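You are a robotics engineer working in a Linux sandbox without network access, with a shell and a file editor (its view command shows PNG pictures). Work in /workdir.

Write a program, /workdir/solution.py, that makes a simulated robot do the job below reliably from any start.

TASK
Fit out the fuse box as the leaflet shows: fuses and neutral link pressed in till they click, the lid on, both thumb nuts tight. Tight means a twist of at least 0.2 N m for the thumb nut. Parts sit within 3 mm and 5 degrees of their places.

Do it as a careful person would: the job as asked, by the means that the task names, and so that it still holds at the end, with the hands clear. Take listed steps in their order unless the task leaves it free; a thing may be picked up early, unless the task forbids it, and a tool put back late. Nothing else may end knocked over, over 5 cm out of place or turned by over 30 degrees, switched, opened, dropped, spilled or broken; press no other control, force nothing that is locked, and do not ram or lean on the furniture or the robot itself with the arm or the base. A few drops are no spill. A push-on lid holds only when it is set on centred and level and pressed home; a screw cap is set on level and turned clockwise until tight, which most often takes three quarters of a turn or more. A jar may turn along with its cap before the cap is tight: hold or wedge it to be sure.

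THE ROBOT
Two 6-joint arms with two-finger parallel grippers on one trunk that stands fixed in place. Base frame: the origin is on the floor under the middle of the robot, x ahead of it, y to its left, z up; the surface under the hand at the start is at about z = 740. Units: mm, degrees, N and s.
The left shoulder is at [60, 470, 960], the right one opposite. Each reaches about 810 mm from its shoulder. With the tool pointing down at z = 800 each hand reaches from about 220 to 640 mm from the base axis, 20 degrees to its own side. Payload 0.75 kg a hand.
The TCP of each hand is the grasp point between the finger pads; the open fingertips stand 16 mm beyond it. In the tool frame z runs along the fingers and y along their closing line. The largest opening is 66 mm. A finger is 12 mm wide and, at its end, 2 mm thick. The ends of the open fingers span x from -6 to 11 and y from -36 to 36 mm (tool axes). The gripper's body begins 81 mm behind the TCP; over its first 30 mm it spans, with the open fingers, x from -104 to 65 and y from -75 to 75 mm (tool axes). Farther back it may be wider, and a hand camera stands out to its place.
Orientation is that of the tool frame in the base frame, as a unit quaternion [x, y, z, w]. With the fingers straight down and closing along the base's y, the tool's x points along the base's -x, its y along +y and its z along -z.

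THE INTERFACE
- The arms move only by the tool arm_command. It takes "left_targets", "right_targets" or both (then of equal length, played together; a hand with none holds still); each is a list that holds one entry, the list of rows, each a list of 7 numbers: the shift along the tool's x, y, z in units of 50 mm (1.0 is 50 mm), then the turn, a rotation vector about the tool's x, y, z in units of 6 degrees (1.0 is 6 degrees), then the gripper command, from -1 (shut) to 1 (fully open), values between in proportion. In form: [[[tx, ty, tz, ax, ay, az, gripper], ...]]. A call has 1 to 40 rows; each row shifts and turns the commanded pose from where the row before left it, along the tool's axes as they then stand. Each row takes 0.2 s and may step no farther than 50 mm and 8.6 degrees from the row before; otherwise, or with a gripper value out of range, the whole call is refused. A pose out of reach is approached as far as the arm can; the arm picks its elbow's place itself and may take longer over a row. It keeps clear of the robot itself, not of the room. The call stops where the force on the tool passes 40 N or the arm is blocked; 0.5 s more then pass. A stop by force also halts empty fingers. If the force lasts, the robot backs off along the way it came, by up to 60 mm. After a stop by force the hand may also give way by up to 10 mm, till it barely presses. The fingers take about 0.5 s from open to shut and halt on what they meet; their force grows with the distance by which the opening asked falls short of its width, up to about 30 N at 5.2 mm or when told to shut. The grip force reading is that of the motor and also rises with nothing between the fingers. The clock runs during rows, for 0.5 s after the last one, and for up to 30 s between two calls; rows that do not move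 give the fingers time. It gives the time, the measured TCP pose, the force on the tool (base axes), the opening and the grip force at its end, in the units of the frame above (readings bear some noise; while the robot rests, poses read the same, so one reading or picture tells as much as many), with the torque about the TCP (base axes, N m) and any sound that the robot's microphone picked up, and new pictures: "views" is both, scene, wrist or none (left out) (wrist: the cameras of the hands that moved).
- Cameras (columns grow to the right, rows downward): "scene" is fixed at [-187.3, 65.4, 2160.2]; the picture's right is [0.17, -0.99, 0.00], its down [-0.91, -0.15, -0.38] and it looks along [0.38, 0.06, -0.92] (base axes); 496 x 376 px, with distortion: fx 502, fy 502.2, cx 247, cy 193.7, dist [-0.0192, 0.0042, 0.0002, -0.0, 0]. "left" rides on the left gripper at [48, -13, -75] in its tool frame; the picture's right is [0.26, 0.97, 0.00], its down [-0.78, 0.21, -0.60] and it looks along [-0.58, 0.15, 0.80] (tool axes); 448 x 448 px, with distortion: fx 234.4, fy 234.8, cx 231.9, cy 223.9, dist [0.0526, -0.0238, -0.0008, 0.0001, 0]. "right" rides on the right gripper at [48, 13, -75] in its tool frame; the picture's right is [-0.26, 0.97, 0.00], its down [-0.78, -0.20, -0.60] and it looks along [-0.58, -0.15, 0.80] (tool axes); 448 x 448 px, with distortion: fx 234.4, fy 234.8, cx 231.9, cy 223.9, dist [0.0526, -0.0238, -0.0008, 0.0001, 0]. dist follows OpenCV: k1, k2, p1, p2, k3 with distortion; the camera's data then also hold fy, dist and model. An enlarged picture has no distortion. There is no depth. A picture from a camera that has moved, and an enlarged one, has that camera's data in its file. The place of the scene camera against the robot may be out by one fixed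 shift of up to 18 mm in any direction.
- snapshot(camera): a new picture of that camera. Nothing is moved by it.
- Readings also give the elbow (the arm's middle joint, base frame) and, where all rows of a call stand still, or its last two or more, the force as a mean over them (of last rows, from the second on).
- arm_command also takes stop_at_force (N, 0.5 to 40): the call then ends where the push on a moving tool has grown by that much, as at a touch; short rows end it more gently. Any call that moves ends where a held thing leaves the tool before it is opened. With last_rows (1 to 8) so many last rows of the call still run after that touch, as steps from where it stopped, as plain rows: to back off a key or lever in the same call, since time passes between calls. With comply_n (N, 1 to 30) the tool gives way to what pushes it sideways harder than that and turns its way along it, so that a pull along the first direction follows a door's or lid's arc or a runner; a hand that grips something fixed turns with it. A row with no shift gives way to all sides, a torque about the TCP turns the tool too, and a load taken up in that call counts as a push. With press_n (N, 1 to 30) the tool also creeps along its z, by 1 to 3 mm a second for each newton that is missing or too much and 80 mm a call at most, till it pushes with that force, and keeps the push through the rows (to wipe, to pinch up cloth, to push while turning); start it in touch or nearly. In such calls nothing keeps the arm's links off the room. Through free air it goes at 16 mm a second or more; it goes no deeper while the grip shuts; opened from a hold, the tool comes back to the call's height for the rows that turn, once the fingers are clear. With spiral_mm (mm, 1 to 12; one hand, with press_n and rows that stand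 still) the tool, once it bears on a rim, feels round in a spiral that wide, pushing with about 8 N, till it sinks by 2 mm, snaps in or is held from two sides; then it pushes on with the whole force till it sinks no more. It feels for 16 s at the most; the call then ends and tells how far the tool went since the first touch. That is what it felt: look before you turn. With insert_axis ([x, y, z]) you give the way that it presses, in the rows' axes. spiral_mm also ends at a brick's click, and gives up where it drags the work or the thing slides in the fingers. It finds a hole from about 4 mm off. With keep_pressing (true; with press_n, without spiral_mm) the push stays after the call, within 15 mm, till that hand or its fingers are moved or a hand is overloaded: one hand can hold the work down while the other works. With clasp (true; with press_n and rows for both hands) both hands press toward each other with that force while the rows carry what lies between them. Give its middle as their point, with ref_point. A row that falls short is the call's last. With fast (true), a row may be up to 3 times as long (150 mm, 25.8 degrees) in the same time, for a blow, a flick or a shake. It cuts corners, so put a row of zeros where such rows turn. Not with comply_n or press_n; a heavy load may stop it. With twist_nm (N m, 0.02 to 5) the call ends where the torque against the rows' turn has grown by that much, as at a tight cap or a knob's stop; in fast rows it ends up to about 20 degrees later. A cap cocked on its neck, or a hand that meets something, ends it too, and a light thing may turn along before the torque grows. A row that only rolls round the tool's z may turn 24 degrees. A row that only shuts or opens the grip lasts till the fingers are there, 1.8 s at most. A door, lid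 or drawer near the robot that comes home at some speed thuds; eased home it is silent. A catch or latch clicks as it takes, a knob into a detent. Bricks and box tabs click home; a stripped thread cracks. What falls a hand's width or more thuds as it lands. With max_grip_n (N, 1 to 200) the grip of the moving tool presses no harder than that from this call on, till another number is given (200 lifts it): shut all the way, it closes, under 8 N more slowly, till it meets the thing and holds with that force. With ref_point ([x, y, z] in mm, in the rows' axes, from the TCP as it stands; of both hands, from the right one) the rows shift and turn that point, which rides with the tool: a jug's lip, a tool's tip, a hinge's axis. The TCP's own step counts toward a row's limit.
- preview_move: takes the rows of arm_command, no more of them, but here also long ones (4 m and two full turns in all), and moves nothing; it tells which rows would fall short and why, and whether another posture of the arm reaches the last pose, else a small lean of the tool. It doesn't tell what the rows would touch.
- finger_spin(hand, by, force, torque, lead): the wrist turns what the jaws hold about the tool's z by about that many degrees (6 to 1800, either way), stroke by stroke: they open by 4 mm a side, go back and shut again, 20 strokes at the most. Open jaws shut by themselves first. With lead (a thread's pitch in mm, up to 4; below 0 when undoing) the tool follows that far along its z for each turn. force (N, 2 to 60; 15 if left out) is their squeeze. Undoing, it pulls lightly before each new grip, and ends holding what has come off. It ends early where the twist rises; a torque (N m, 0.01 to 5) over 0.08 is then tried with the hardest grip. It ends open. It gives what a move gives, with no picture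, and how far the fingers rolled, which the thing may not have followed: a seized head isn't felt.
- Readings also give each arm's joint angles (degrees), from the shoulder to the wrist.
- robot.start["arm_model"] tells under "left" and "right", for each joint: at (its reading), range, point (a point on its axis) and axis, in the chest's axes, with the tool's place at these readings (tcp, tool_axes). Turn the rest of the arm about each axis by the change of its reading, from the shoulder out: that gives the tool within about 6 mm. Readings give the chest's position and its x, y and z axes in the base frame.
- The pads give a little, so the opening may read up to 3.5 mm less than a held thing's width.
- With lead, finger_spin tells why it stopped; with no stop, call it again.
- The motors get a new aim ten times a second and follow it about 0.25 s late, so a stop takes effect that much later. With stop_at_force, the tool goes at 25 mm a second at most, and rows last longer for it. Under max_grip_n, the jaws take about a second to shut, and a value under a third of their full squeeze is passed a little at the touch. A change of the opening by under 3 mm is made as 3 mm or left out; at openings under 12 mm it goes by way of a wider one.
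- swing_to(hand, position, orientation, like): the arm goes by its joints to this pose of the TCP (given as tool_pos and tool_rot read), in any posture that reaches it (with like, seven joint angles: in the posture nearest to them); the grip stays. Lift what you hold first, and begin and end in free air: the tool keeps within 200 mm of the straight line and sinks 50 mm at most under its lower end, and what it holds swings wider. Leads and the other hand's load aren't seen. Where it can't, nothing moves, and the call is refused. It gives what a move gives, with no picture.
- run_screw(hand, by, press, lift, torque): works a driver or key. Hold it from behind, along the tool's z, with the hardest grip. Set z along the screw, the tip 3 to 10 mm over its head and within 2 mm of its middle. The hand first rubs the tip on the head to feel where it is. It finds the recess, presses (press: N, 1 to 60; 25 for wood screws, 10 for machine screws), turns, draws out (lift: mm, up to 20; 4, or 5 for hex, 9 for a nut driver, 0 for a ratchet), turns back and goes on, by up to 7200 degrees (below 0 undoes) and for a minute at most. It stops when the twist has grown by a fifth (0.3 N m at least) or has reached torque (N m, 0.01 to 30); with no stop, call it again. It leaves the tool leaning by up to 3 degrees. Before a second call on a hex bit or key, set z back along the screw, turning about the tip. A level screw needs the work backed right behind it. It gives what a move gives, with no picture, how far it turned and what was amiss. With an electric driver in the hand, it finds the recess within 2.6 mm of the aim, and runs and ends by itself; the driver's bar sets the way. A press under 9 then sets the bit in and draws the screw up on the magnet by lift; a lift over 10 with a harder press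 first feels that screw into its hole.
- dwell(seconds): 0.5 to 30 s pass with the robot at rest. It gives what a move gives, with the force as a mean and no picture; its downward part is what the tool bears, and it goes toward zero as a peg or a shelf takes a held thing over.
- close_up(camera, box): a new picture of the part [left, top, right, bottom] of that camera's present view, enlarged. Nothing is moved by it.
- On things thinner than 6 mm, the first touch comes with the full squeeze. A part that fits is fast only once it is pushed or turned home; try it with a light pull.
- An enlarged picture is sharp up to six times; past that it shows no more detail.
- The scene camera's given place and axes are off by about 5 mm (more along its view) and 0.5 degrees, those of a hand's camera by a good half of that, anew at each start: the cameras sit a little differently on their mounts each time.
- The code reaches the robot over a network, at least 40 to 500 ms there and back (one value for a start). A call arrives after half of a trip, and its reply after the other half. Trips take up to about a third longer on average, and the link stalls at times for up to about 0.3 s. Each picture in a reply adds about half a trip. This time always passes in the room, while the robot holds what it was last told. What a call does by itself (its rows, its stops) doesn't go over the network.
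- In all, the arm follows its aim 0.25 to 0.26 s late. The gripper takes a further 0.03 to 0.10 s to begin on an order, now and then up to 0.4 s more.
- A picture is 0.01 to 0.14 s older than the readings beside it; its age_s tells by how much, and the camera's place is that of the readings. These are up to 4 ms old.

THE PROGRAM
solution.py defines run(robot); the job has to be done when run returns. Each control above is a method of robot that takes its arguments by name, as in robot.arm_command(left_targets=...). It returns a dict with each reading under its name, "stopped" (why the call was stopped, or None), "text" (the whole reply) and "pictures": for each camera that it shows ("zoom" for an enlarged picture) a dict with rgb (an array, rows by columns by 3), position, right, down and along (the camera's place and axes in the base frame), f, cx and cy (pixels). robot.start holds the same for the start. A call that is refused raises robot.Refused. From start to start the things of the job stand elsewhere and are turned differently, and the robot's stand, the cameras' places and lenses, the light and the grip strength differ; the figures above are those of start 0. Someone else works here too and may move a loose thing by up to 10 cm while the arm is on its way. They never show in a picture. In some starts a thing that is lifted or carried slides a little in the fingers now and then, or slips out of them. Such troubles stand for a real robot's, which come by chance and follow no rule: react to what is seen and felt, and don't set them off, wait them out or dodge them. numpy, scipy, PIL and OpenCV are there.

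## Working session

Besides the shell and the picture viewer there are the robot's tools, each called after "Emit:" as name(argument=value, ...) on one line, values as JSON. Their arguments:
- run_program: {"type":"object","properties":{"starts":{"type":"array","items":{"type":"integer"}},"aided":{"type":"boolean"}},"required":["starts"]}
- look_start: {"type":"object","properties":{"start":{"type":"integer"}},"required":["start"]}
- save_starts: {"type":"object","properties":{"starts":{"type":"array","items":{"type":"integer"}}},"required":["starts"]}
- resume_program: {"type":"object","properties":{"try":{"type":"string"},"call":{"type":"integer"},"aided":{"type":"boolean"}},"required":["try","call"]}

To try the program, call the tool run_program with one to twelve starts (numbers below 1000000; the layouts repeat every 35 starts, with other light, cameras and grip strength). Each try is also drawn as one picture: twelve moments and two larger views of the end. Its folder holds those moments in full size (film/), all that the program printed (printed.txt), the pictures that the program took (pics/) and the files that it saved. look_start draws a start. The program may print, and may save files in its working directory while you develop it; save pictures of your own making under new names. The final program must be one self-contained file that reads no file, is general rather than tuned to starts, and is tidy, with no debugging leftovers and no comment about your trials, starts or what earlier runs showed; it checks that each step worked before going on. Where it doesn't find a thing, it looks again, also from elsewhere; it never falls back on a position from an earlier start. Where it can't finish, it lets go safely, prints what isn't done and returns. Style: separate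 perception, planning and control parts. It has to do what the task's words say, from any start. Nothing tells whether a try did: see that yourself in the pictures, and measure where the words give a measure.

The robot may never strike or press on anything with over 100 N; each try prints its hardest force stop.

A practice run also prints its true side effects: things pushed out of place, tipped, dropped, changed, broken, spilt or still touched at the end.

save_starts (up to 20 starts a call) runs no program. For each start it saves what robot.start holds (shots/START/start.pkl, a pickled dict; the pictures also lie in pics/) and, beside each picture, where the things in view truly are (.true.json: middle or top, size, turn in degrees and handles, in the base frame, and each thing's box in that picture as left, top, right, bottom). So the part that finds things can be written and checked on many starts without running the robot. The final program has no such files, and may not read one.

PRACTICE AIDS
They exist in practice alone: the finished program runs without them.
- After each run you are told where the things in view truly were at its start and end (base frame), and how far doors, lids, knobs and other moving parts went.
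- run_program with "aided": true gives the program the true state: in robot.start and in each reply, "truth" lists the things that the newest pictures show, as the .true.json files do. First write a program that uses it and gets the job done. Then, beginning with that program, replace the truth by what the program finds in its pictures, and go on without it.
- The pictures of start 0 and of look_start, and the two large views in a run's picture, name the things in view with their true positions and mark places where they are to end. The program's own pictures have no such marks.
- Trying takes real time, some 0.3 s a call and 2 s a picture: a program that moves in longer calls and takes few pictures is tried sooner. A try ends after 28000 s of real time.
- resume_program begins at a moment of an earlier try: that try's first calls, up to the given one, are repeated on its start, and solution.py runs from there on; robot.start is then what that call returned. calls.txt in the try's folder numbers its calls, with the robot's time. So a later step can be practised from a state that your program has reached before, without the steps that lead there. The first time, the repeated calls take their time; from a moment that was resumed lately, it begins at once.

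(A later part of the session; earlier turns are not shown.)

```bash
cd /workdir && cat src/55_planner.py src/60_drive.py
```

```text
# =====================================================================================
# Planning: which hand takes a thing by which grip, where it puts it, and by what path.
# =====================================================================================

SIDES = ("left", "right")
DOWN = np.diag([-1.0, 1.0, -1.0])
MARGINS = np.array([1, 3, 6, 10, 16])
FINGER_COSTS, BODY_COSTS = np.array([np.inf, 5, 1.5, 0.3, 0, 0]), np.array([np.inf, np.inf, 12, 3, 1, 0])
MOVE_COST = 8.0


class Gripper:
    """The room that a gripper takes, in the tool's frame."""

    SECTIONS = ((16, -3, 10, 0, 2), (-25, -15, 18, 3, 18.5), (-52, -25, 30, 6, 26), (-81, -25, 30, 7, 26))
    BODY = [block((39, 58), 23, (-84, -65), FINGER), block((-48, 65), 75, (-150, -81), FINGER),
            Solid([(x, y, z) for x, z in ((-40, -81), (-100, -92), (-118, -105), (-118, -145), (-40, -150))
                   for y in (-36, 36)], FINGER), block(50, 50, (-245, -150), FINGER)]

    def __init__(self):
        finger = self.fingers(0)
        self.finger = np.vstack([finger[0].skin(5), finger[1].skin(11), finger[2].skin(15)])
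        body = np.vstack([solid.skin(22) for solid in self.BODY])
        self.body = body[np.min([solid.distance(body) for solid in self.BODY], axis=0) > -1]

    def fingers(self, gap):
        return [Solid([(x, s * (gap / 2 + y), z) for z, x0, x1, y0, y1 in pair for x in (x0, x1) for y in (y0, y1)], FINGER)
                for s in (1, -1) for pair in zip(self.SECTIONS, self.SECTIONS[1:])]

    def finger_points(self, gap):
        one = self.finger + (0, gap / 2, 0)
        return np.vstack([one, one * (1, -1, 1)])

    def points(self, gap):
        return np.vstack([self.finger_points(gap), self.body])

    def solids(self, gap):
        return self.fingers(gap) + self.BODY


GRIPPER = Gripper()


class Terrain:
    """The heights over the table of (solids, pose) pairs, widened by each of the margins."""

    CORNER, SIZE = np.array([-200.0, -1000.0]), np.array([1200, 2000])

    def __init__(self, bodies):
        self.heights = np.zeros(self.SIZE, np.int16)
        for solids, T in bodies:
            for solid in solids:
                self.draw(solid, shift(*-self.CORNER, -TABLE_Z) @ T)
        layers = [self.heights]
        for more in np.diff(MARGINS, prepend=0):
            layers.append(cv2.dilate(layers[-1], disc(more)) + np.int16(more))
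        self.layers = np.stack(layers[1:], axis=-1).reshape(-1, len(MARGINS))

    def draw(self, solid, T):
        corners = apply(T, solid.points)
        cells = np.clip(corners[:, :2].round().astype(np.int32), 0, self.SIZE - 1).astype(np.int32)
        low, high = cells.min(axis=0), cells.max(axis=0) + 1
        mask = cv2.fillConvexPoly(np.zeros(high - low, np.uint8), cv2.convexHull((cells - low)[:, ::-1].copy()), 1)
        x, y = np.ogrid[low[0]:high[0], low[1]:high[1]]
        top = np.full(mask.shape, corners[:, 2].max())
        for a, b, c, d in solid.planes @ inv(T):
            if c > 0.3:
                top = np.minimum(top, -(a * x + b * y + d) / c)
        window = self.heights[low[0]:high[0], low[1]:high[1]]
        window[:] = np.maximum(window, np.round(top) * mask)

    def level(self, poses, points):
        """For each pose, how many of the margins all of its points keep."""
        poses = np.reshape(shift(*-self.CORNER, -TABLE_Z) @ poses, (-1, 4, 4)).astype(np.float32)
        points, levels = np.c_[points, np.ones(len(points))].T.astype(np.float32), [np.zeros(0, int)]
        for first in range(0, len(poses), 500):
            x, y, z = (poses[first:first + 500, k] @ points for k in range(3))
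            cells = (np.clip(x + 0.5, 0, self.SIZE[0] - 1).astype(np.int32) * self.SIZE[1]
                     + np.clip(y + 0.5, 0, self.SIZE[1] - 1).astype(np.int32))
            levels.append((self.layers[cells] <= z[..., None]).all(axis=1).sum(axis=1))
        return np.concatenate(levels)

    def room(self, places):
        """How far places on the table are from anything that stands on it."""
        distances = cv2.distanceTransform((self.heights == 0).astype(np.uint8), cv2.DIST_L2, 5)
        return distances[tuple((places - self.CORNER).astype(int).T)]


def strain(q):
    """The cost of postures: it grows toward the ends of the joints' ranges and is infinite close to them."""
    values = np.stack([q[..., 1], -q[..., 1], -q[..., 2], q[..., 2], np.abs(q[..., 3]), -q[..., 4], q[..., 4],
                       np.abs(q[..., 5])], axis=-1)
    easy, limit = np.array([(50, 64), (70, 95), (-62, -33), (150, 168), (70, 150), (-32, -14), (105, 120), (125, 163)]).T
    share = np.maximum((values - easy) / (limit - easy), 0)
    return np.where(np.all(share <= 1, axis=-1), 4 * np.square(share).sum(axis=-1), np.inf)


class Move:
    """A hand carries a thing by a grip to a target pose: its seat, a place on the table, or one in the air,
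    where the other hand takes it over by the grip onward."""

    def __init__(self, cost, side, grip, target, final=False, onward=None):
        self.cost, self.side, self.grip, self.target, self.final, self.onward = cost, side, grip, target, final, onward


class Planner:
    def __init__(self, world, arms):
        self.world, self.arms = world, arms
        self.stands = [([lathe(*arm.shoulder[:2], ((TABLE_Z, 100), (arm.shoulder[2] + 60, 100)), FINGER)], np.eye(4))
                       for arm in arms.values()]

    def terrain(self, but=(), more=()):
        return Terrain([(shape.solids, T) for shape, T in self.world.bodies(but)] + self.stands + list(more))

    def tool_costs(self, side, tools, gaps, terrain, rise=40.0):
        """The cost of standing at tool poses, and of rising from them, with the fingers open by gaps."""
        arm = self.arms[side]
        costs = strain(arm.inverse(tools))
        costs[~np.isfinite(arm.inverse(shift(z=rise) @ tools)[:, 2])] = np.inf
        alive = np.isfinite(costs)
        costs[alive] += BODY_COSTS[terrain.level(tools[alive], GRIPPER.body)]
        for gap in np.unique(gaps):
            alive = np.isfinite(costs) & (gaps == gap)
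            costs[alive] += FINGER_COSTS[terrain.level(tools[alive], GRIPPER.finger_points(gap))]
        return costs

    def hold_costs(self, side, poses, grips, terrain, fitting=False):
        """The cost of holding a thing at each pose (rows) by each grip (columns)."""
        tools = np.asarray(poses)[:, None] @ np.array([grip.pose for grip in grips])
        lean = np.degrees(np.arccos(np.clip(-tools[..., 2, 2], -1, 1)))
        own = np.array([grip.cost if grip.fits or not fitting else np.inf for grip in grips])
        costs = np.where((np.abs(tools[..., 2, 1]) < 0.2) & (lean < 63), own + (1 + fitting) * (lean / 33) ** 2, np.inf)
        gaps = np.array([grip.to_leave if fitting else grip.to_take for grip in grips])
        alive = np.isfinite(costs)
        costs[alive] += self.tool_costs(side, tools[alive], np.broadcast_to(gaps, alive.shape)[alive], terrain)
        return costs

    def spare_places(self, kind, terrain, count=24):
        """Poses on free parts of the table, as near as may be to where both hands reach, and their costs."""
        spots = np.array(list(itertools.product(np.arange(200.0, 620, 10), np.arange(-400.0, 640, 10))))
        spare = terrain.room(spots) - np.abs(kind.shape.points[:, :2]).max() * 1.1
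        inland = np.array([cv2.pointPolygonTest(self.world.table, tuple(spot), True) for spot in spots])
        costs = np.where((spare > 15) & (inland > kind.shape.radius), 30 / np.maximum(spare, 1), np.inf)
        order = costs + np.abs(spots[:, 1]) / 100 + np.abs(spots[:, 0] - 300) / 150
        poses, pose_costs = [], []
        for _ in range(count):
            best = np.argmin(order)
            if np.isfinite(order[best]):
                order[np.linalg.norm(spots - spots[best], axis=1) < 42] = np.inf
                for (rest, _), yaw in itertools.product(kind.rests, range(0, 360, 30)):
                    middle = apply(rest, kind.shape.centre) * (1, 1, 0)
                    poses.append(shift(*spots[best], TABLE_Z) @ turn(z=yaw) @ pose(-middle) @ rest)
                    pose_costs.append(costs[best])
        return np.reshape(poses, (-1, 4, 4)), np.array(pose_costs)

    def next_move(self, thing, seat, terrain, held=None, later=None):
        """The first move of the cheapest way to bring a thing to its seat, or None. held is the (side, grip)
        by which it is held already; later is the terrain at the time of the last move, if that differs."""
        grips = thing.kind.grips
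        goals = [self.world.box.pose @ seat.pose @ twin for twin in thing.kind.twins]

        def taking(ground):
            if held:
                return {side: np.array([0 if (side, grip) == held else np.inf for grip in grips]) for side in SIDES}
            return {side: self.hold_costs(side, [thing.pose], grips, ground)[0] for side in SIDES}

        later = later or terrain
        fits = {side: self.hold_costs(side, goals, grips, later, fitting=True) for side in SIDES}
        moves = self.cheapest(taking(later), fits, grips, goals, final=True)
        if not (moves and moves[0].cost < 2 * MOVE_COST):
            moves += (self.handover if thing.kind is PARTITION else self.relay)(thing.kind, taking(terrain), fits, later)
        return min(moves, key=lambda move: move.cost, default=None)

    @staticmethod
    def cheapest(takes, leaves, grips, targets, final=False):
        """The best move of each hand that has one, the cheapest first."""
        moves = []
        for side in SIDES:
            total = takes[side] + leaves[side] + MOVE_COST
            if total.size and np.isfinite(total.min()):
                target, grip = np.unravel_index(total.argmin(), total.shape)
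                moves.append(Move(total.min(), side, grips[grip], targets[target], final))
        return sorted(moves, key=lambda move: move.cost)

    def relay(self, kind, takes, fits, terrain):
        """Moves to a place on the table from which the seat is reached in one or two more."""
        places, place_costs = self.spare_places(kind, terrain)
        if not len(places):
            return []
        holds = {side: self.hold_costs(side, places, kind.grips, terrain) for side in SIDES}
        onward = {side: fits[side].min(axis=0) for side in SIDES}
        for _ in range(2):
            to_go = place_costs + MOVE_COST + np.min([(holds[side] + onward[side]).min(axis=1) for side in SIDES], axis=0)
            leaves = {side: holds[side] + to_go[:, None] for side in SIDES}
            onward = {side: np.minimum(onward[side], leaves[side].min(axis=0)) for side in SIDES}
        return self.cheapest(takes, leaves, kind.grips, places)

    def handover(self, kind, takes, fits, terrain):
        """Moves to a place in the air, where the other hand takes the thing over."""
        places = np.array([shift(x, y, TABLE_Z + 150) @ turn(z=yaw) @ turn(y=pitch) for x in (260, 330) for y in (-50, 0, 50)
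                           for yaw in range(0, 360, 30) for pitch in (-20, -10, 0, 10, 20)])
        holds = {side: self.hold_costs(side, places, kind.grips, terrain) for side in SIDES}
        ways = np.array([grip.pose[:3, 2] for grip in kind.grips])
        moves = []
        for giver, taker in (SIDES, SIDES[::-1]):
            ends = takes[giver][:, None] + fits[taker].min(axis=0) + np.where(ways @ ways.T < 0.35, 0, np.inf)
            pairs = np.argwhere(np.isfinite(ends))
            between_ends = holds[giver][:, pairs[:, 0]] + holds[taker][:, pairs[:, 1]]
            totals = ends[tuple(pairs.T)] + between_ends.min(axis=0) + 2 * MOVE_COST
            for k in np.argsort(totals)[:np.isfinite(totals).sum()]:
                first, second = (kind.grips[index] for index in pairs[k])
                if self.hands_apart(first, second):
                    moves.append(Move(totals[k], giver, first, places[between_ends[:, k].argmin()], onward=second))
                    break
        return moves

    @staticmethod
    def hands_apart(first, second):
        for one, other in ((first, second), (second, first)):
            T = inv(other.pose) @ one.pose
            body, fingers = apply(T, GRIPPER.body), apply(T, GRIPPER.finger_points(one.to_take))
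            if any(solid.distance(body).min() < 18 for solid in GRIPPER.BODY):
                return False
            if any(solid.distance(fingers).min() < 9 for solid in GRIPPER.solids(other.to_take)):
                return False
        return True

    def viewpoints(self, side, mount, point, distance, terrain):
        """Tool poses from which the hand's camera has a point above the fingers in its picture, the best first."""
        away = unit((point - self.arms[side].shoulder) * (1, 1, 0))
        sight = unit(mount[:3, 2] + 0.8 * EZ)
        tools, costs = [], []
        for outward, yaw, raised in itertools.product((0, 20, 40), range(0, 360, 30), (0, 15, 30)):
            R = rot(outward * np.cross(away, EZ)) @ rot(yaw * EZ) @ DOWN @ rot(raised * EY)
            tools.append(pose(point - R @ (mount[:3, 3] + distance * sight), R))
            costs.append((angle(R @ sight, -EZ) / 25) ** 2 + (angle(R[:, 2], -EZ) / 40) ** 2)
        tools = np.array(tools)
        costs = np.array(costs) + self.tool_costs(side, tools, np.full(len(tools), 66), terrain, 0)
        costs[terrain.level(tools, GRIPPER.points(66)) < len(MARGINS)] = np.inf
        return tools[np.argsort(costs)[:np.isfinite(costs).sum()]]

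    def raised(self, side, q, rise):
        """The posture with the tool higher by rise, and drawn toward the shoulder if need be."""
        arm = self.arms[side]
        T = arm.forward(q)
        inward = unit((arm.shoulder - T[:3, 3]) * (1, 1, 0))
        for pull in range(0, 200, 10) if rise > 0 else ():
            higher = arm.inverse(pose(pull * inward + rise * EZ) @ T)
            if higher[2] > min(q[2], 35) and higher[4] > 8 and np.abs(higher - q)[[3, 5]].max() < 70:
                return np.clip(higher, arm.range[:, 0] + 5, arm.range[:, 1] - 5)
        return q

    def path(self, side, first, last, points, terrain):
        """Postures, a row apart, that lead points on the tool clear of the terrain."""
        arm = self.arms[side]
        lowest = [apply(arm.forward(q), points)[:, 2].min() - TABLE_Z for q in (first, last)]
        needed = terrain.level(arm.forward(np.array([first, last])), points).min()
        best = (-1, None)
        for height in (0, 75, 130, 170, 220, 300):
            corners = [first, self.raised(side, first, height - lowest[0]), self.raised(side, last, height - lowest[1]), last]
            fine = np.vstack([np.linspace(a, b, 2 + int(4 * np.abs(b - a).max())) for a, b in zip(corners, corners[1:])])
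            tools = arm.forward(fine)
            turns = Rotation.from_matrix(tools[:, :3, :3])
            rows = np.cumsum(np.r_[0, np.maximum(np.linalg.norm(np.diff(tools[:, :3, 3], axis=0), axis=1) / 32,
                                                 (turns[1:] * turns[:-1].inv()).magnitude() / RAD / 5.8)])
            level = terrain.level(tools[np.unique(np.searchsorted(rows, np.arange(0, rows[-1], 0.3)))], points).min(initial=needed)
            if level > best[0]:
                steps = np.r_[0.35, 0.7, np.ones(max(int(np.ceil(rows[-1])) - 2, 0)), 0.65, 0.3]
                marks = np.cumsum(steps) / steps.sum() * rows[-1]
                best = (level, np.array([np.interp(marks, rows, joint) for joint in fine.T]).T)
            if level >= needed:
                break
        return best[1]


# =====================================================================================
# Control, first layer: one arm's motors. Postures here are the ones that the motors read.
# =====================================================================================

ROW_SHIFT, ROW_TURN, CALL_ROWS = 50.0, 6.0, 40
FULL_GAP = 66.0


def read_tool(reply, side):
    return pose(reply[side + "_tool_pos"], Rotation.from_quat(reply[side + "_tool_rot"]).as_matrix())


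class Trouble(Exception):
    """A step didn't go as planned."""


class Drive:
    """Leads the joints through postures. A joint trails its command by an amount that depends on the way
    it turns; that lag is predicted, learnt from each free move and added to the command. The joints are
    springs, so a push is made by commanding them beyond where they are held."""

    DEGREES_PER_NM = np.array([0.67, 0.216, 0.25, 0.9, 0.6, 2.0])

    def __init__(self, robot, side):
        self.robot, self.side = robot, side
        self.kinematics = Kinematics(robot.start, side)
        self.command, self.jaws, self.push = None, 1.0, np.zeros(3)
        self.learnt = np.zeros((2, 6))
        self.clicks = 0
        self.take(robot.start)

    def take(self, reply):
        self.reply = reply
        self.tool = read_tool(reply, self.side)
        self.posture = self.kinematics.inverse(self.tool)
        if not np.isfinite(self.posture).all():
            self.posture = np.array(reply[self.side + "_joint angles"])[REAL_JOINTS]
        self.gap = reply[self.side + "_finger_gap"]
        self.clicks += "click" in reply["text"]
        return reply

    def lag(self, q, way, push=np.zeros(3)):
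        """Command less posture for joints that turn backward (-1), turn forward (1) or rest (0)."""
        weight = self.kinematics.weight(q)
        middle = np.array([0, -0.2, 0, 0, 0, 0]) - weight * (0, 0.11, 0.125, 0.6, 0, 0)
        half = np.array([0.17, 0.16, 0, 0.18, 0.22, 0.2]) + np.abs(weight) * (0, 0.09, 0.13, 0, 0, 0)
        give = self.DEGREES_PER_NM * (push @ self.kinematics.jacobian(q)[:3]) / RAD / 1000
        return middle + give + self.learnt.mean(axis=0) + way * (half + (self.learnt[1] - self.learnt[0]) / 2)

    def anchor(self):
        """Makes the commanded pose known again, by asking for the pose that the hand has."""
        T = self.kinematics.forward(self.posture + self.lag(self.posture, 0))
        try:
            self.take(self.robot.swing_to(hand=self.side, position=T[:3, 3].tolist(),
                                          orientation=Rotation.from_matrix(T[:3, :3]).as_quat().tolist(),
                                          like=list(self.reply[self.side + "_joint angles"])))
        except self.robot.Refused:
            T = self.tool
        self.command, self.push = T, np.zeros(3)

    def send(self, commands, **options):
        """Plays commanded poses, a row each, or more where they are far apart."""
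        rows, last = [], self.command
        for T in commands:
            start, step = last, between(last, T)
            count = int(max(np.linalg.norm(step[:3]) / 48, np.linalg.norm(step[3:]) / 8.3)) + 1
            for k in range(count):
                before, last = last, nudge(start, step * (k + 1) / count)
                row = inv(before) @ last
                rows.append([*(row[:3, 3] / ROW_SHIFT).tolist(), *(rotvec(row[:3, :3]) / ROW_TURN).tolist(), self.jaws])
        self.command = None
        for first in range(0, len(rows), CALL_ROWS):
            reply = self.take(self.robot.arm_command(**{self.side + "_targets": [rows[first:first + CALL_ROWS]]}, **options))
            if reply["stopped"]:
                raise Trouble(reply["stopped"])
        self.command = last

    def follow(self, path, push=None):
        """Goes through the postures of a path and comes to rest at the last: in free air, or with a push."""
        if self.command is None:
            self.anchor()
        path, free = np.asarray(path), push is None and not self.push.any()
        pushes = np.linspace(self.push, np.zeros(3) if push is None else push, len(path) + 1)[1:]
        steps = np.diff(np.vstack([self.posture, path]), axis=0)
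        moved = np.abs(steps).sum(axis=0) > 0.02
        ways = np.sign(steps) * moved
        aims = [q + self.lag(q, way, force) for q, way, force in zip(path, ways, pushes)]
        aims += [aims[-1], path[-1] + self.lag(path[-1], 0, pushes[-1])]
        self.push = pushes[-1]
        self.send(self.kinematics.forward(np.clip(aims, *(self.kinematics.range + (1, -1)).T)))
        missed = path[-1] - self.posture
        if free and np.abs(missed).max() < 1.5:
            for edge, way in enumerate(SIGNS):
                self.learnt[edge] += np.clip(missed, -0.4, 0.4) * np.where(ways[-1] == way, 0.55, 0.25) * moved

    def set_jaws(self, gap):
        """Opens or shuts the fingers with the arm at rest."""
        if self.command is None:
            self.anchor()
        self.jaws = float(np.clip(2 * gap / FULL_GAP - 1, -1, 1))
        self.send([self.command] * 2)
```

```bash
cd /workdir && cat src/65_hand.py src/70_job.py; cat dev/rec.py dev/harness.py dev/build.sh
```

```text
# =====================================================================================
# Control, second layer: a hand that goes to true poses and looks at things.
# =====================================================================================

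class Hand:
    def __init__(self, robot, side, world):
        self.robot, self.side, self.world = robot, side, world
        self.drive = Drive(robot, side)
        self.tool = Tool(world.belief, self.drive.kinematics, self.drive.posture)
        self.mount = inv(self.drive.tool) @ View(robot.start["pictures"][side]).pose
        self.camera = Frame(world.belief, self.mount, spread(2.5, 0.4), self.tool)
        self.load, self.grip, self.parked = None, None, False

    @property
    def pose(self):
        return self.tool.pose

    def bulk(self):
        """Points of the gripper and its load, in the tool's frame."""
        points = GRIPPER.points(self.drive.gap)
        return points if self.load is None else np.vstack([points, apply(self.load.local, self.load.kind.hull)])

    def follow(self, path, push=None):
        if not np.isfinite(path).all():
            raise Trouble("out of reach")
        self.parked = False
        try:
            self.drive.follow(path, push)
        finally:
            self.tool.read(self.drive.posture)

    def line(self, T, step=6.0, push=None):
        """Goes straight to a pose. With a push, which may be zero, it expects to be held back."""
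        start = self.pose
        change = between(start, T)
        count = int(max(np.linalg.norm(change[:3]) / step, np.linalg.norm(change[3:]) / 4)) + 1
        if push is not None or self.drive.push.any():
            count = max(count, 3)
        path = self.tool.reading_for(np.array([nudge(start, change * (k + 1) / count) for k in range(count)]))
        if np.abs(np.diff(np.vstack([self.drive.posture, path]), axis=0)).max() > 25:
            raise Trouble("the wrist would flip")
        self.follow(path, push)

    def settle(self, T, within=0.6, tries=4):
        """Goes to a pose in free air, again and again until it is there."""
        for _ in range(tries):
            miss = between(self.pose, T)
            if np.linalg.norm(miss * (1, 1, 0.4, 0.5, 0.5, 0.5)) < within:
                break
            self.line(T)

    def lower(self, T, stride=15.0):
        """Goes down onto a pose in stages. Tells whether the way was free."""
        while True:
            left = max(self.pose[2, 3] - T[2, 3] - stride, 0.0)
            left = 0.0 if left < 4 else left
            self.line(shift(z=left) @ T, 5.0)
            if self.pose[2, 3] - T[2, 3] - left > 4:
                return False
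            if not left:
                return True

    def sink(self, T, push, most, step=5.0):
        """Goes down toward a pose, pushing harder, up to the most, while it is held up. Gives the height left."""
        while True:
            before, clicks = self.pose[2, 3] - T[2, 3], self.drive.clicks
            self.line(shift(z=max(before - step, min(before, 0.0))) @ T, 2.0, -push * EZ)
            left = self.pose[2, 3] - T[2, 3]
            if before - left < 0.8:
                if push >= most:
                    return left
                push = min(push + 4, most)

    def ease(self):
        """Takes the push off and stays."""
        self.line(self.pose)

    def open(self, gap):
        if abs(self.drive.gap - gap) > 1.5 or self.drive.jaws < -0.99:
            self.drive.set_jaws(gap)
            self.tool.read(self.drive.posture)

    def shut(self):
        self.drive.set_jaws(0)
        self.tool.read(self.drive.posture)
        return self.drive.gap

    def picture(self):
        view = View(self.robot.snapshot(camera=self.side)["pictures"][self.side])
        posture = self.drive.kinematics.inverse(view.pose @ inv(self.mount))
        if np.abs(posture - self.drive.posture).max() < 2:
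            self.drive.posture = posture
            self.tool.read(posture)
        return view

    def fingers(self):
        return finger_shape(self.drive.gap), self.pose


# =====================================================================================
# The job: the leaflet's steps, each done, checked and, if need be, done again.
# =====================================================================================

ON_TABLE, IN_HAND, IN_SEAT = spread(9, 9, 0.2, 0.2, 0.2, 12), spread(3, 1, 4, 3, 8, 3), spread(2, 2, 6, 3, 3, 2)


class Job:
    def __init__(self, robot):
        self.robot, self.world = robot, World()
        self.hands = {side: Hand(robot, side, self.world) for side in SIDES}
        self.planner = Planner(self.world, {side: hand.drive.kinematics for side, hand in self.hands.items()})
        self.done = []

    # ---- getting about

    def travel(self, hand, T, terrain):
        last = hand.tool.reading_for(T) + hand.tool.offsets
        if not np.isfinite(last).all():
            raise Trouble("out of reach")
        path = self.planner.path(hand.side, hand.drive.posture + hand.tool.offsets, last, hand.bulk(), terrain)
        hand.follow(path - hand.tool.offsets)

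    def clear_above(self, hand, T, terrain):
        """The pose, raised until the hand and its load have room all round."""
        poses = np.array([shift(z=rise) @ T for rise in range(0, 150, 5)])
        poses = poses[np.isfinite(hand.tool.reading_for(poses)[:, 2])]
        if not len(poses):
            raise Trouble("out of reach")
        return poses[np.argmax(np.minimum(terrain.level(poses, hand.bulk()), 4))]

    def park(self, hand):
        if not hand.parked:
            sign = 1 if hand.side == "left" else -1
            self.travel(hand, pose((220, 760 * sign, 1100), rot(60 * sign * EZ) @ DOWN), self.planner.terrain([hand.load]))
            hand.parked = True

    def other(self, hand):
        return self.hands[SIDES[hand.side == "left"]]

    # ---- looking

    def look(self, hand, *wanted):
        """Takes a picture and updates the (thing, leeway) pairs from it. Tells for each whether it was seen."""
        view, other = hand.picture(), self.other(hand)
        hands = [hand.fingers()] + ([] if other.parked else [other.fingers()])
        return [self.world.observe(view, hand.camera, thing, hands, leeway) for thing, leeway in wanted]

    def overhead_view(self):
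        """The table from above, joined from enlarged pictures of the scene camera."""
        whole = View(self.robot.snapshot(camera="scene")["pictures"]["scene"])
        points = np.array([(x, y, TABLE_Z) for x in range(200, 741, 20) for y in range(-470, 771, 20)])
        pixels = whole.project(apply(inv(whole.pose), points))
        pixels, size = pixels[whole.shows(pixels, 0)], whole.size * whole.f / 1500
        views = [whole]
        for left in np.arange(pixels[:, 0].min(), pixels[:, 0].max(), size[0] - 3):
            rows = pixels[(pixels[:, 0] >= left) & (pixels[:, 0] < left + size[0]), 1]
            for upper in np.arange(rows.min(), rows.max(), size[1] - 3):
                corner = np.minimum((left, upper), whole.size - size)
                reply = self.robot.close_up(camera="scene", box=np.r_[corner, corner + size].astype(int).tolist())
                views.append(View(reply["pictures"]["zoom"]))
        return top_view(views)

    def survey(self):
        """Checks from above that the loose things are where they were, and finds those that aren't."""
        world = self.world
        for hand in self.hands.values():
            self.park(hand)
        top = self.overhead_view()
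        if world.table is None:
            world.overhead.put(None, top.pose, spread(12, 0.5))
        top.pose = world.overhead.pose
        for thing in world.things:
            if thing.known and thing.parent is None and thing is not world.box:
                thing.known = world.observe(top, world.overhead, thing, leeway=ON_TABLE) is not False
        finder = world.discover(top, world.overhead)
        if world.table is None:
            corners = top.rays(cv2.convexHull(cv2.findNonZero(finder.table))[:, 0]) * top.f
            world.table = apply(top.pose, corners)[:, :2].astype(np.float32)

    def calibrate(self, hand, thing, looks):
        """Ties a hand, its camera and the scene camera together by looking at a thing from several sides."""
        self.park(self.other(hand))
        terrain, rolls = self.planner.terrain(), []
        for T in self.planner.viewpoints(hand.side, hand.mount, apply(thing.pose, thing.shape.centre), 270, terrain):
            roll = hand.tool.reading_for(T)[5]
            if len(rolls) < looks and all(abs(roll - other) > 70 for other in rolls):
                rolls.append(roll)
                hand.open(FULL_GAP - 15 * len(rolls))
                self.travel(hand, T, terrain)
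                view, fingers = hand.picture(), hand.fingers()
                fit = self.world.match(view, hand.camera, hand.tool, fingers[0], ())
                if fit.support > SEEN:
                    self.world.accept(view, hand.camera, hand.tool, fingers[0], fit)
                self.world.observe(view, hand.camera, thing, [hand.fingers()])
                for near in self.world.things:
                    if near.known and near is not thing and near.kind is not LEAFLET:
                        self.world.observe(view, hand.camera, near, [hand.fingers()])

    # ---- handling

    def take(self, hand, thing, grip):
        """Picks a thing up."""
        self.park(self.other(hand))
        terrain = self.planner.terrain()
        hand.open(grip.to_take)
        self.travel(hand, self.clear_above(hand, shift(z=25) @ thing.pose @ grip.pose @ shift(z=-55), terrain), terrain)
        if not self.look(hand, (thing, ON_TABLE), (self.world.box, None))[0]:
            raise Trouble(f"the {thing.kind.name} isn't where it was")
        top = apply(thing.pose, thing.shape.points)[:, 2].max()
        rise = top + 9 - apply(thing.pose @ grip.pose, TIP)[2]
        hand.line(shift(z=rise) @ thing.pose @ grip.pose, 10.0)
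        if not self.look(hand, (thing, ON_TABLE))[0]:
            raise Trouble(f"the {thing.kind.name} isn't where it was")
        hand.settle(shift(z=rise) @ thing.pose @ grip.pose, 1.5)
        if not hand.lower(thing.pose @ grip.pose):
            raise Trouble(f"something is in the way of the fingers at the {thing.kind.name}")
        hand.settle(thing.pose @ grip.pose, 1.0, 2)
        self.grasp(hand, thing, grip)
        hand.line(self.clear_above(hand, shift(z=25) @ hand.pose, self.planner.terrain([thing])), 7.0)

    def grasp(self, hand, thing, grip):
        """Shuts the fingers on a thing, which they centre and square up."""
        offset = between(inv(grip.pose), inv(hand.pose) @ thing.pose)
        if not -5 < hand.shut() - grip.width < 2.5 or hand.drive.gap < 0.3:
            raise Trouble(f"the fingers didn't close on the {thing.kind.name}")
        thing.put(hand.tool, nudge(inv(grip.pose), offset * (1, 0, 1, 0, 1, 0)), spread(1.2, 0.6, 1.2, 1.5, 2.5, 1.2))
        hand.load, hand.grip = thing, grip

    def check_load(self, hand, *more):
        """Looks at how the thing sits in the fingers now, and at more things."""
        thing = hand.load
        thing.doubt(spread(0.3, 0.1, 0.3, 0.2, 0.6, 0.2))
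        seen = self.look(hand, (thing, IN_HAND), *more)
        if hand.drive.gap < max(hand.grip.width - 6, 0.3):
            raise Trouble(f"the {thing.kind.name} has left the fingers")
        return seen

    def release(self, hand, gap, parent):
        thing = hand.load
        thing.ride(parent)
        hand.load = None
        hand.open(gap)
        return thing

    def withdraw(self, hand):
        """Lifts the empty hand straight up until it has room."""
        hand.line(self.clear_above(hand, shift(z=20) @ hand.pose, self.planner.terrain()), 8.0)

    def put_down(self, hand, target):
        """Sets the held thing down on the table."""
        thing = hand.load
        terrain = self.planner.terrain([thing])
        self.travel(hand, self.clear_above(hand, shift(z=35) @ target @ inv(thing.local), terrain), terrain)
        self.check_load(hand, (self.world.box, None))
        T = target @ inv(thing.local)
        if not hand.lower(shift(z=5) @ T, 20.0):
            raise Trouble("the place on the table isn't free")
        hand.sink(shift(z=-4) @ T, 1, 1, 3.0)
        hand.ease()
        self.release(hand, hand.grip.to_take, None)
        thing.doubt(spread(1.5, 1.5, 3, 4, 4, 2))
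        thing.rest()
        self.withdraw(hand)

    def hand_over(self, giver, move):
        """Passes the held thing to the other hand."""
        thing, taker, grip = giver.load, self.other(giver), move.onward
        self.travel(giver, move.target @ inv(thing.local), self.planner.terrain([thing]))
        self.check_load(giver)
        giver.settle(move.target @ inv(thing.local), 2.0)
        taker.open(grip.to_take + 6)
        terrain = self.planner.terrain(more=[(GRIPPER.solids(giver.drive.gap), giver.pose)])
        self.travel(taker, thing.pose @ grip.pose @ shift(z=-75), terrain)
        for back in (28, 0):
            if not self.look(taker, (thing, None))[0]:
                raise Trouble(f"the {thing.kind.name} can't be seen in the other hand")
            taker.line(thing.pose @ grip.pose @ shift(z=-back))
        taker.settle(thing.pose @ grip.pose, 0.8)
        self.grasp(taker, thing, grip)
        giver.load = None
        giver.open(20)
        giver.line(giver.pose @ shift(z=-70), 10.0)
        terrain = self.planner.terrain(more=[(GRIPPER.solids(taker.drive.gap), taker.pose)])
        self.park(giver)

    def fit(self, hand, seat, target):
        """Brings the held thing into its seat and presses it home."""
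        thing, box = hand.load, self.world.box
        local = min((seat.pose @ twin for twin in thing.kind.twins),
                    key=lambda T: np.linalg.norm(between(box.pose @ T, target)[3:]))

        def goal(rise=0.0):
            return shift(z=rise) @ box.pose @ local @ inv(thing.local)

        terrain = self.planner.terrain([thing])
        self.travel(hand, self.clear_above(hand, goal(seat.entry + 20), terrain), terrain)
        self.check_load(hand, (box, None))
        hand.settle(shift(z=hand.pose[2, 3] - goal()[2, 3]) @ goal(), 1.5)
        if not hand.lower(goal(seat.entry + 4), 25.0):
            raise Trouble(f"something is in the way over the {seat.name}'s seat")
        self.check_load(hand, (box, None))
        hand.settle(goal(seat.entry + 2), 0.45, 6)
        if thing.kind is NUT:
            return self.screw_on(hand, seat, goal)
        left = hand.sink(goal(), 1, 5)
        if left > seat.entry - 4:
            hand.ease()
            raise Trouble(f"the {thing.kind.name} didn't enter")
        hand.sink(goal(), 9, 29)
        hand.ease()
        self.release(hand, hand.grip.to_leave, box)
        thing.doubt(spread(0.7, 1.0))
        self.withdraw(hand)
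        self.look(hand, (box, None), (thing, IN_SEAT))
        thing.seat = seat
        miss = between(local, thing.local)
        print(seat.name, np.round(miss, 1))

    def screw_on(self, hand, seat, goal):
        raise Trouble("not yet")

    # ---- the steps

    def choose(self, seat):
        """The thing that is easiest to bring to a seat, and the first move."""
        options = [(self.planner.next_move(thing, seat, self.planner.terrain([thing])), thing)
                   for thing in self.world.all(seat.kind) if thing.known and thing.seat is None]
        options = [option for option in options if option[0]]
        if not options:
            raise Trouble(f"no way to bring a {seat.kind.name} to its seat")
        return min(options, key=lambda option: option[0].cost)

    def fill(self, seat):
        while True:
            move, thing = self.choose(seat)
            self.carry(seat, thing, move)
            if thing.seat:
                return

    def carry(self, seat, thing, move):
        hand = self.hands[move.side]
        self.take(hand, thing, move.grip)
        if move.onward:
            self.hand_over(hand, move)
            hand = self.other(hand)
            move = self.planner.next_move(thing, seat, self.planner.terrain([thing]), (hand.side, move.onward))
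        if move.final:
            self.fit(hand, seat, move.target)
        else:
            self.put_down(hand, move.target)

    def work(self):
        if self.world.table is None:
            self.survey()
            self.calibrate(self.hands["right"], self.world.rack, 2)
            self.calibrate(self.hands["left"], self.world.box, 3)
        for seat in itertools.chain(*STEPS):
            if seat not in self.done:
                self.fill(seat)
                self.done.append(seat)


def run(robot):
    Job(robot).work()

# ---------------------------------------------------------------- development recorder
import pickle as _pickle
class _Rec:
    def __init__(self, robot):
        self._r = robot
        self.start = robot.start
        self.Refused = robot.Refused
        self._f = open('log.pkl', 'wb')
        self.n = 0
        self._dump('start', {}, robot.start)
    def _dump(self, name, kw, rep):
        out = dict(rep); self.clock = rep.get('clock', getattr(self, '__dict__').get('clock', 0))
        if rep.get('pictures'):
            import cv2
            out['pictures'] = {k: {a: (cv2.imencode('.jpg', b[..., ::-1], [1, 97, cv2.IMWRITE_JPEG_SAMPLING_FACTOR, cv2.IMWRITE_JPEG_SAMPLING_FACTOR_444])[1] if a == 'rgb' else b) for a, b in v.items()} for k, v in rep['pictures'].items()}
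        _pickle.dump((self.n, name, kw, out), self._f); self._f.flush()
    def note(self, tag, **kw):
        _pickle.dump((self.n, 'note:' + tag, kw, {}), self._f); self._f.flush()
    def __getattr__(self, name):
        fn = getattr(self._r, name)
        def call(**kw):
            self.n += 1
            rep = fn(**kw)
            self._dump(name, kw, rep)
            return rep
        return call

# ---------------------------------------------------------------- development harness
import time as _time, glob as _glob, traceback as _tb, json as _json, os as _os
np.set_printoptions(precision=1, suppress=True, linewidth=170)
_G = globals()
def _constants():
    c = {'class:' + k: v for k, v in _G.items() if isinstance(v, type) and v.__module__ == Job.__module__}
    for k, v in _G.items():
        if isinstance(v, Kind):
            c['kind:' + k] = v; c['shape:' + k] = v.shape
            for i, g in enumerate(v.grips): c[f'grip:{k}:{i}'] = g
    for s in itertools.chain(*STEPS): c['seat:' + s.name] = s
    return c
def _save(job, path):
    ids = {id(v): k for k, v in _constants().items()}; ids[id(job.robot)] = 'robot'
    class P(_pickle.Pickler):
        def persistent_id(self, o): return ids.get(id(o))
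    for h in job.hands.values(): h.drive.reply = {k: v for k, v in h.drive.reply.items() if k != 'pictures'}
    with open(path, 'wb') as f: P(f).dump(job)
def _load(path, robot):
    c = _constants(); c['robot'] = robot
    class U(_pickle.Unpickler):
        def persistent_load(self, k): return c[k]
    with open(path, 'rb') as f: return U(f).load()
_S = dict(robot=None, log=None, t0=0, job=None)
def _say(*a):
    print(f"{_S['robot'].n:4d} {_time.time() - _S['t0']:5.0f}s", *a, file=_S['log'], flush=True)
def _wrap(cls, name, before=None, after=None):
    if not hasattr(cls, name): return
    fn = getattr(cls, name)
    def w(*a, **k):
        if before: before(*a, **k)
        r = fn(*a, **k)
        if after: after(r, *a, **k)
        return r
    setattr(cls, name, w)
def _name(world, frame):
    return f'{frame.kind.name}#{world.things.index(frame)}' if isinstance(frame, Thing) else 'fingers'
def _after_match(fit, world, view, camera, frame, shape, others, leeway=None, *a, **k):
    if fit.count < 8: return
    guess = frame.seen_from(camera)[0]; d = between(guess, fit.pose); R = camera.pose[:3, :3]
    _S['robot'].note('match', name=_name(world, frame), guess=guess, fit=fit.pose, support=fit.support, count=fit.count, camera=camera.pose,
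                     things=[(t.kind.name, t.pose) for t in world.things if t.known], tools={s: (h.pose, h.drive.gap) for s, h in _S['job'].hands.items()})
    _say(f"      see{'+' if leeway is not None else ' '} {_name(world, frame):18s} sup {fit.support:.2f} n {fit.count:3d} d", np.r_[R @ d[:3], R @ d[3:]])
def _ck(job, *a, **k):
    r = _S['robot']
    r.dwell(seconds=0.5)
    _save(job, f"ck_{r.n}_{r.clock:.1f}.pkl")
def _lean(T): return int(round(np.sign(T[2, 0]) * angle(T[:3, 2], -EZ)))
def _after_follow(r, hand, path, push=None):
    d = hand.drive; e = between(d.kinematics.forward(path[-1]), d.tool); rep = d.reply
    snd = {k: v for k, v in rep.items() if 'sound' in k or 'hear' in k}
    _say(f"    {hand.side[0]} rows {len(path):2d} at", hand.pose[:3, 3], 'miss', e, 'F', np.array(rep[hand.side + '_force']), f'gap {d.gap:.1f}', '' if push is None else f'push {push}', snd or '')
_wrap(World, 'match', after=_after_match)
_wrap(Hand, 'follow', after=_after_follow)
_wrap(Hand, 'shut', after=lambda r, h: _say('   shut', r))
for _n in ('choose', 'survey', 'fit', 'hand_over', 'screw_on'): _wrap(Job, _n, before=_ck if _n in ('choose',) else None)
for _n in ('survey', 'calibrate', 'put_down', 'hand_over', 'withdraw', 'park', 'recover', 'screw_on', 'press', 'inspect', 'release'):
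    _wrap(Job, _n, before=(lambda n: lambda job, *a, **k: _say('  ' + n, *[x.side for x in a if isinstance(x, Hand)]))(_n))
_wrap(Job, 'take', before=lambda job, hand, thing, grip: _say('TAKE', hand.side, _name(job.world, thing), apply(thing.pose, thing.shape.centre), 'width', grip.width, 'lean', _lean(thing.pose @ grip.pose), 'q', hand.tool.reading_for(thing.pose @ grip.pose)))
_wrap(Job, 'fit', before=lambda job, hand, seat, target: _say('FIT', hand.side, seat.name, 'lean', _lean(target @ hand.grip.pose), 'q', hand.tool.reading_for(target @ hand.grip.pose), 'offsets', hand.tool.offsets))
_wrap(Trouble, '__init__', before=lambda e, *a: _say('TROUBLE', *a))
def run(robot):
    robot = _Rec(robot); _S.update(robot=robot, log=open('dev.txt', 'w'), t0=_time.time())
    try:
        if robot.start['clock'] > 1:
            f = sorted(_glob.glob(f"/workdir/runs/*/ck_*_{robot.start['clock']:.1f}.pkl"))
            cfg = _json.load(open('/workdir/dev/cfg.json')) if _os.path.exists('/workdir/dev/cfg.json') else {}
            f = f[-1] if f else cfg['ck']
            job = _load(f, robot); robot.n = int(f.split('ck_')[1].split('_')[0]); _say('resumed', f)
        else:
            job = Job(robot)
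        _S['job'] = job
        job.work()
    except Exception:
        _say(_tb.format_exc()); print(_tb.format_exc()[-600:])
    print('calls', robot.n, 'real %.0f s' % (_time.time() - _S['t0']), 'cpu %.0f s' % _time.process_time())
#!/bin/bash
cd /workdir
if [ "$1" = dev ]; then cat src/*.py dev/rec.py dev/harness.py > solution.py; else cat src/*.py > solution.py; fi
python3 -c "exec(open('solution.py').read())" && wc -l solution.py
```

Emit:
resume_program(try="009_start0", call=31, aided=true)

```text
start 0: the program ran to its end; ended at 119 s after 6 calls; force stops 0; side effects: none; picture: runs/010_start0/film.png
truly, at the start (base frame, mm): wide grommet middle [249.0, 221.0, 753.0], turned 95.0 degrees; narrow grommet middle [536.0, 386.0, 753.0], turned -31.0 degrees; narrow grommet middle [240.0, 114.0, 753.0], turned -75.0 degrees; partition middle [513.0, 58.0, 779.0], turned -90.0 degrees; partition middle [513.0, 13.0, 779.0], turned -90.0 degrees; partition middle [513.0, -29.0, 779.0], turned -90.0 degrees; terminal cover middle [346.0, -277.0, 752.0], turned -4.0 degrees; terminal cover middle [243.0, 390.0, 752.0], turned 118.0 degrees; box lid middle [548.0, 611.0, 778.0], turned -94.0 degrees; blade fuse middle [419.0, -23.0, 754.0], turned -17.0 degrees; blade fuse middle [343.0, 57.0, 754.0], turned -168.0 degrees; blade fuse middle [315.0, -29.0, 754.0], turned 89.0 degrees; neutral link middle [291.0, -120.0, 751.0], turned 144.0 degrees; thumb nut middle [492.0, -103.0, 750.0], turned 29.0 degrees; thumb nut middle [504.0, -196.0, 750.0], turned -104.0 degrees; leaflet middle [714.0, 134.0, 873.0], turned -91.0 degrees
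truly, at the end (base frame, mm): wide grommet middle [249.0, 221.0, 753.0], turned 95.0 degrees; narrow grommet middle [536.0, 386.0, 753.0], turned -31.0 degrees; narrow grommet middle [281.0, 165.0, 753.0], turned -87.0 degrees; partition middle [513.0, 58.0, 779.0], turned -90.0 degrees; partition middle [513.0, 13.0, 779.0], turned -90.0 degrees; partition middle [513.0, -29.0, 779.0], turned -90.0 degrees; terminal cover middle [346.0, -277.0, 752.0], turned -4.0 degrees; terminal cover middle [243.0, 390.0, 752.0], turned 118.0 degrees; box lid middle [548.0, 611.0, 778.0], turned -94.0 degrees; blade fuse middle [419.0, -23.0, 754.0], turned -17.0 degrees; blade fuse middle [343.0, 57.0, 754.0], turned -168.0 degrees; blade fuse middle [315.0, -29.0, 754.0], turned 89.0 degrees; neutral link middle [291.0, -120.0, 751.0], turned 144.0 degrees; thumb nut middle [492.0, -103.0, 750.0], turned 29.0 degrees; thumb nut middle [504.0, -196.0, 750.0], turned -104.0 degrees
:
  File "solution.py", line 1935, in run
    job.work()
    ~~~~~~~~^^
  File "solution.py", line 1829, in work
    self.fill(seat)
    ~~~~~~~~~^^^^^^
  File "solution.py", line 1806, in fill
    self.carry(seat, thing, move)
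    ~~~~~~~~~~^^^^^^^^^^^^^^^^^^^
  File "solution.py", line 1812, in carry
    self.take(hand, thing, move.grip)
    ~~~~~~~~~^^^^^^^^^^^^^^^^^^^^^^^^
  File "solution.py", line 1894, in w
    r = fn(*a, **k)
  File "solution.py", line 1683, in take
    raise Trouble(f"the {thing.kind.name} isn't where it was")
<run_path>.Trouble: the narrow grommet isn't where it was

calls 37 real 15 s cpu 3 s
```

```bash
cd /workdir && cat runs/010_start0/dev.txt | head -40; cat runs/010_start0/calls.txt | tail -12; ls runs/010_start0 runs/010_start0/pics; wc -l solution.py
```

```text
  31     0s resumed /workdir/runs/009_start0/ck_31_107.6.pkl
  32     2s TAKE left narrow grommet#14 [233.  114.4 752.7] width 17.9 lean 0 q [ 65.3  30.1 108.2  -2.6  40.2  -9.7]
  32     2s   park right
  34     7s     l rows 11 at [233.7 110.7 848.8] miss [-0.4  0.  -0.1  0.2 -0.   0.1] F [ 1.8 -3.3 -1.5] gap 32.0  
  35     9s       see  narrow grommet#14  sup 0.70 n 487 d [ 3.1 -0.9  0.3 -0.1  0.1 -0.1]
  35     9s       see  fuse box#2         sup 0.67 n 284 d [ 0.4 -0.7 -0.3 -0.4  0.1 -0.3]
  36    14s     l rows  6 at [234.2 108.4 790.2] miss [-1.1 -0.2 -0.4  0.1  0.1 -0.1] F [ 1.5 -1.5 -1.4] gap 32.0  
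  37    15s       see  narrow grommet#14  sup 0.01 n 493 d [-0.1 -0.  -0.   0.  -0.   0. ]
  37    15s       see+ narrow grommet#14  sup 0.18 n 186 d [ 36.   -8.1   0.3   0.    0.  -18.5]
  37    15s TROUBLE the narrow grommet isn't where it was
  37    15s Traceback (most recent call last):
  File "solution.py", line 1935, in run
    job.work()
    ~~~~~~~~^^
  File "solution.py", line 1829, in work
    self.fill(seat)
    ~~~~~~~~~^^^^^^
  File "solution.py", line 1806, in fill
    self.carry(seat, thing, move)
    ~~~~~~~~~~^^^^^^^^^^^^^^^^^^^
  File "solution.py", line 1812, in carry
    self.take(hand, thing, move.grip)
    ~~~~~~~~~^^^^^^^^^^^^^^^^^^^^^^^^
  File "solution.py", line 1894, in w
    r = fn(*a, **k)
  File "solution.py", line 1683, in take
    raise Trouble(f"the {thing.kind.name} isn't where it was")
<run_path>.Trouble: the narrow grommet isn't where it was

26 90.3 s snapshot
27 93.7 s arm_command
28 102.7 s arm_command
29 103.9 s arm_command
30 104.4 s snapshot
31 107.6 s dwell
32 109.0 s dwell
33 110.8 s arm_command
34 114.4 s arm_command
35 114.8 s snapshot
36 118.3 s arm_command
37 118.8 s snapshot
runs/010_start0:
calls.txt
ck_32_109.0.pkl
dev.txt
film
film.png
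log.pkl
pics
printed.txt
solution.py

runs/010_start0/pics:
046_left.json
046_left.png
049_left.json
049_left.png
1938 solution.py
```

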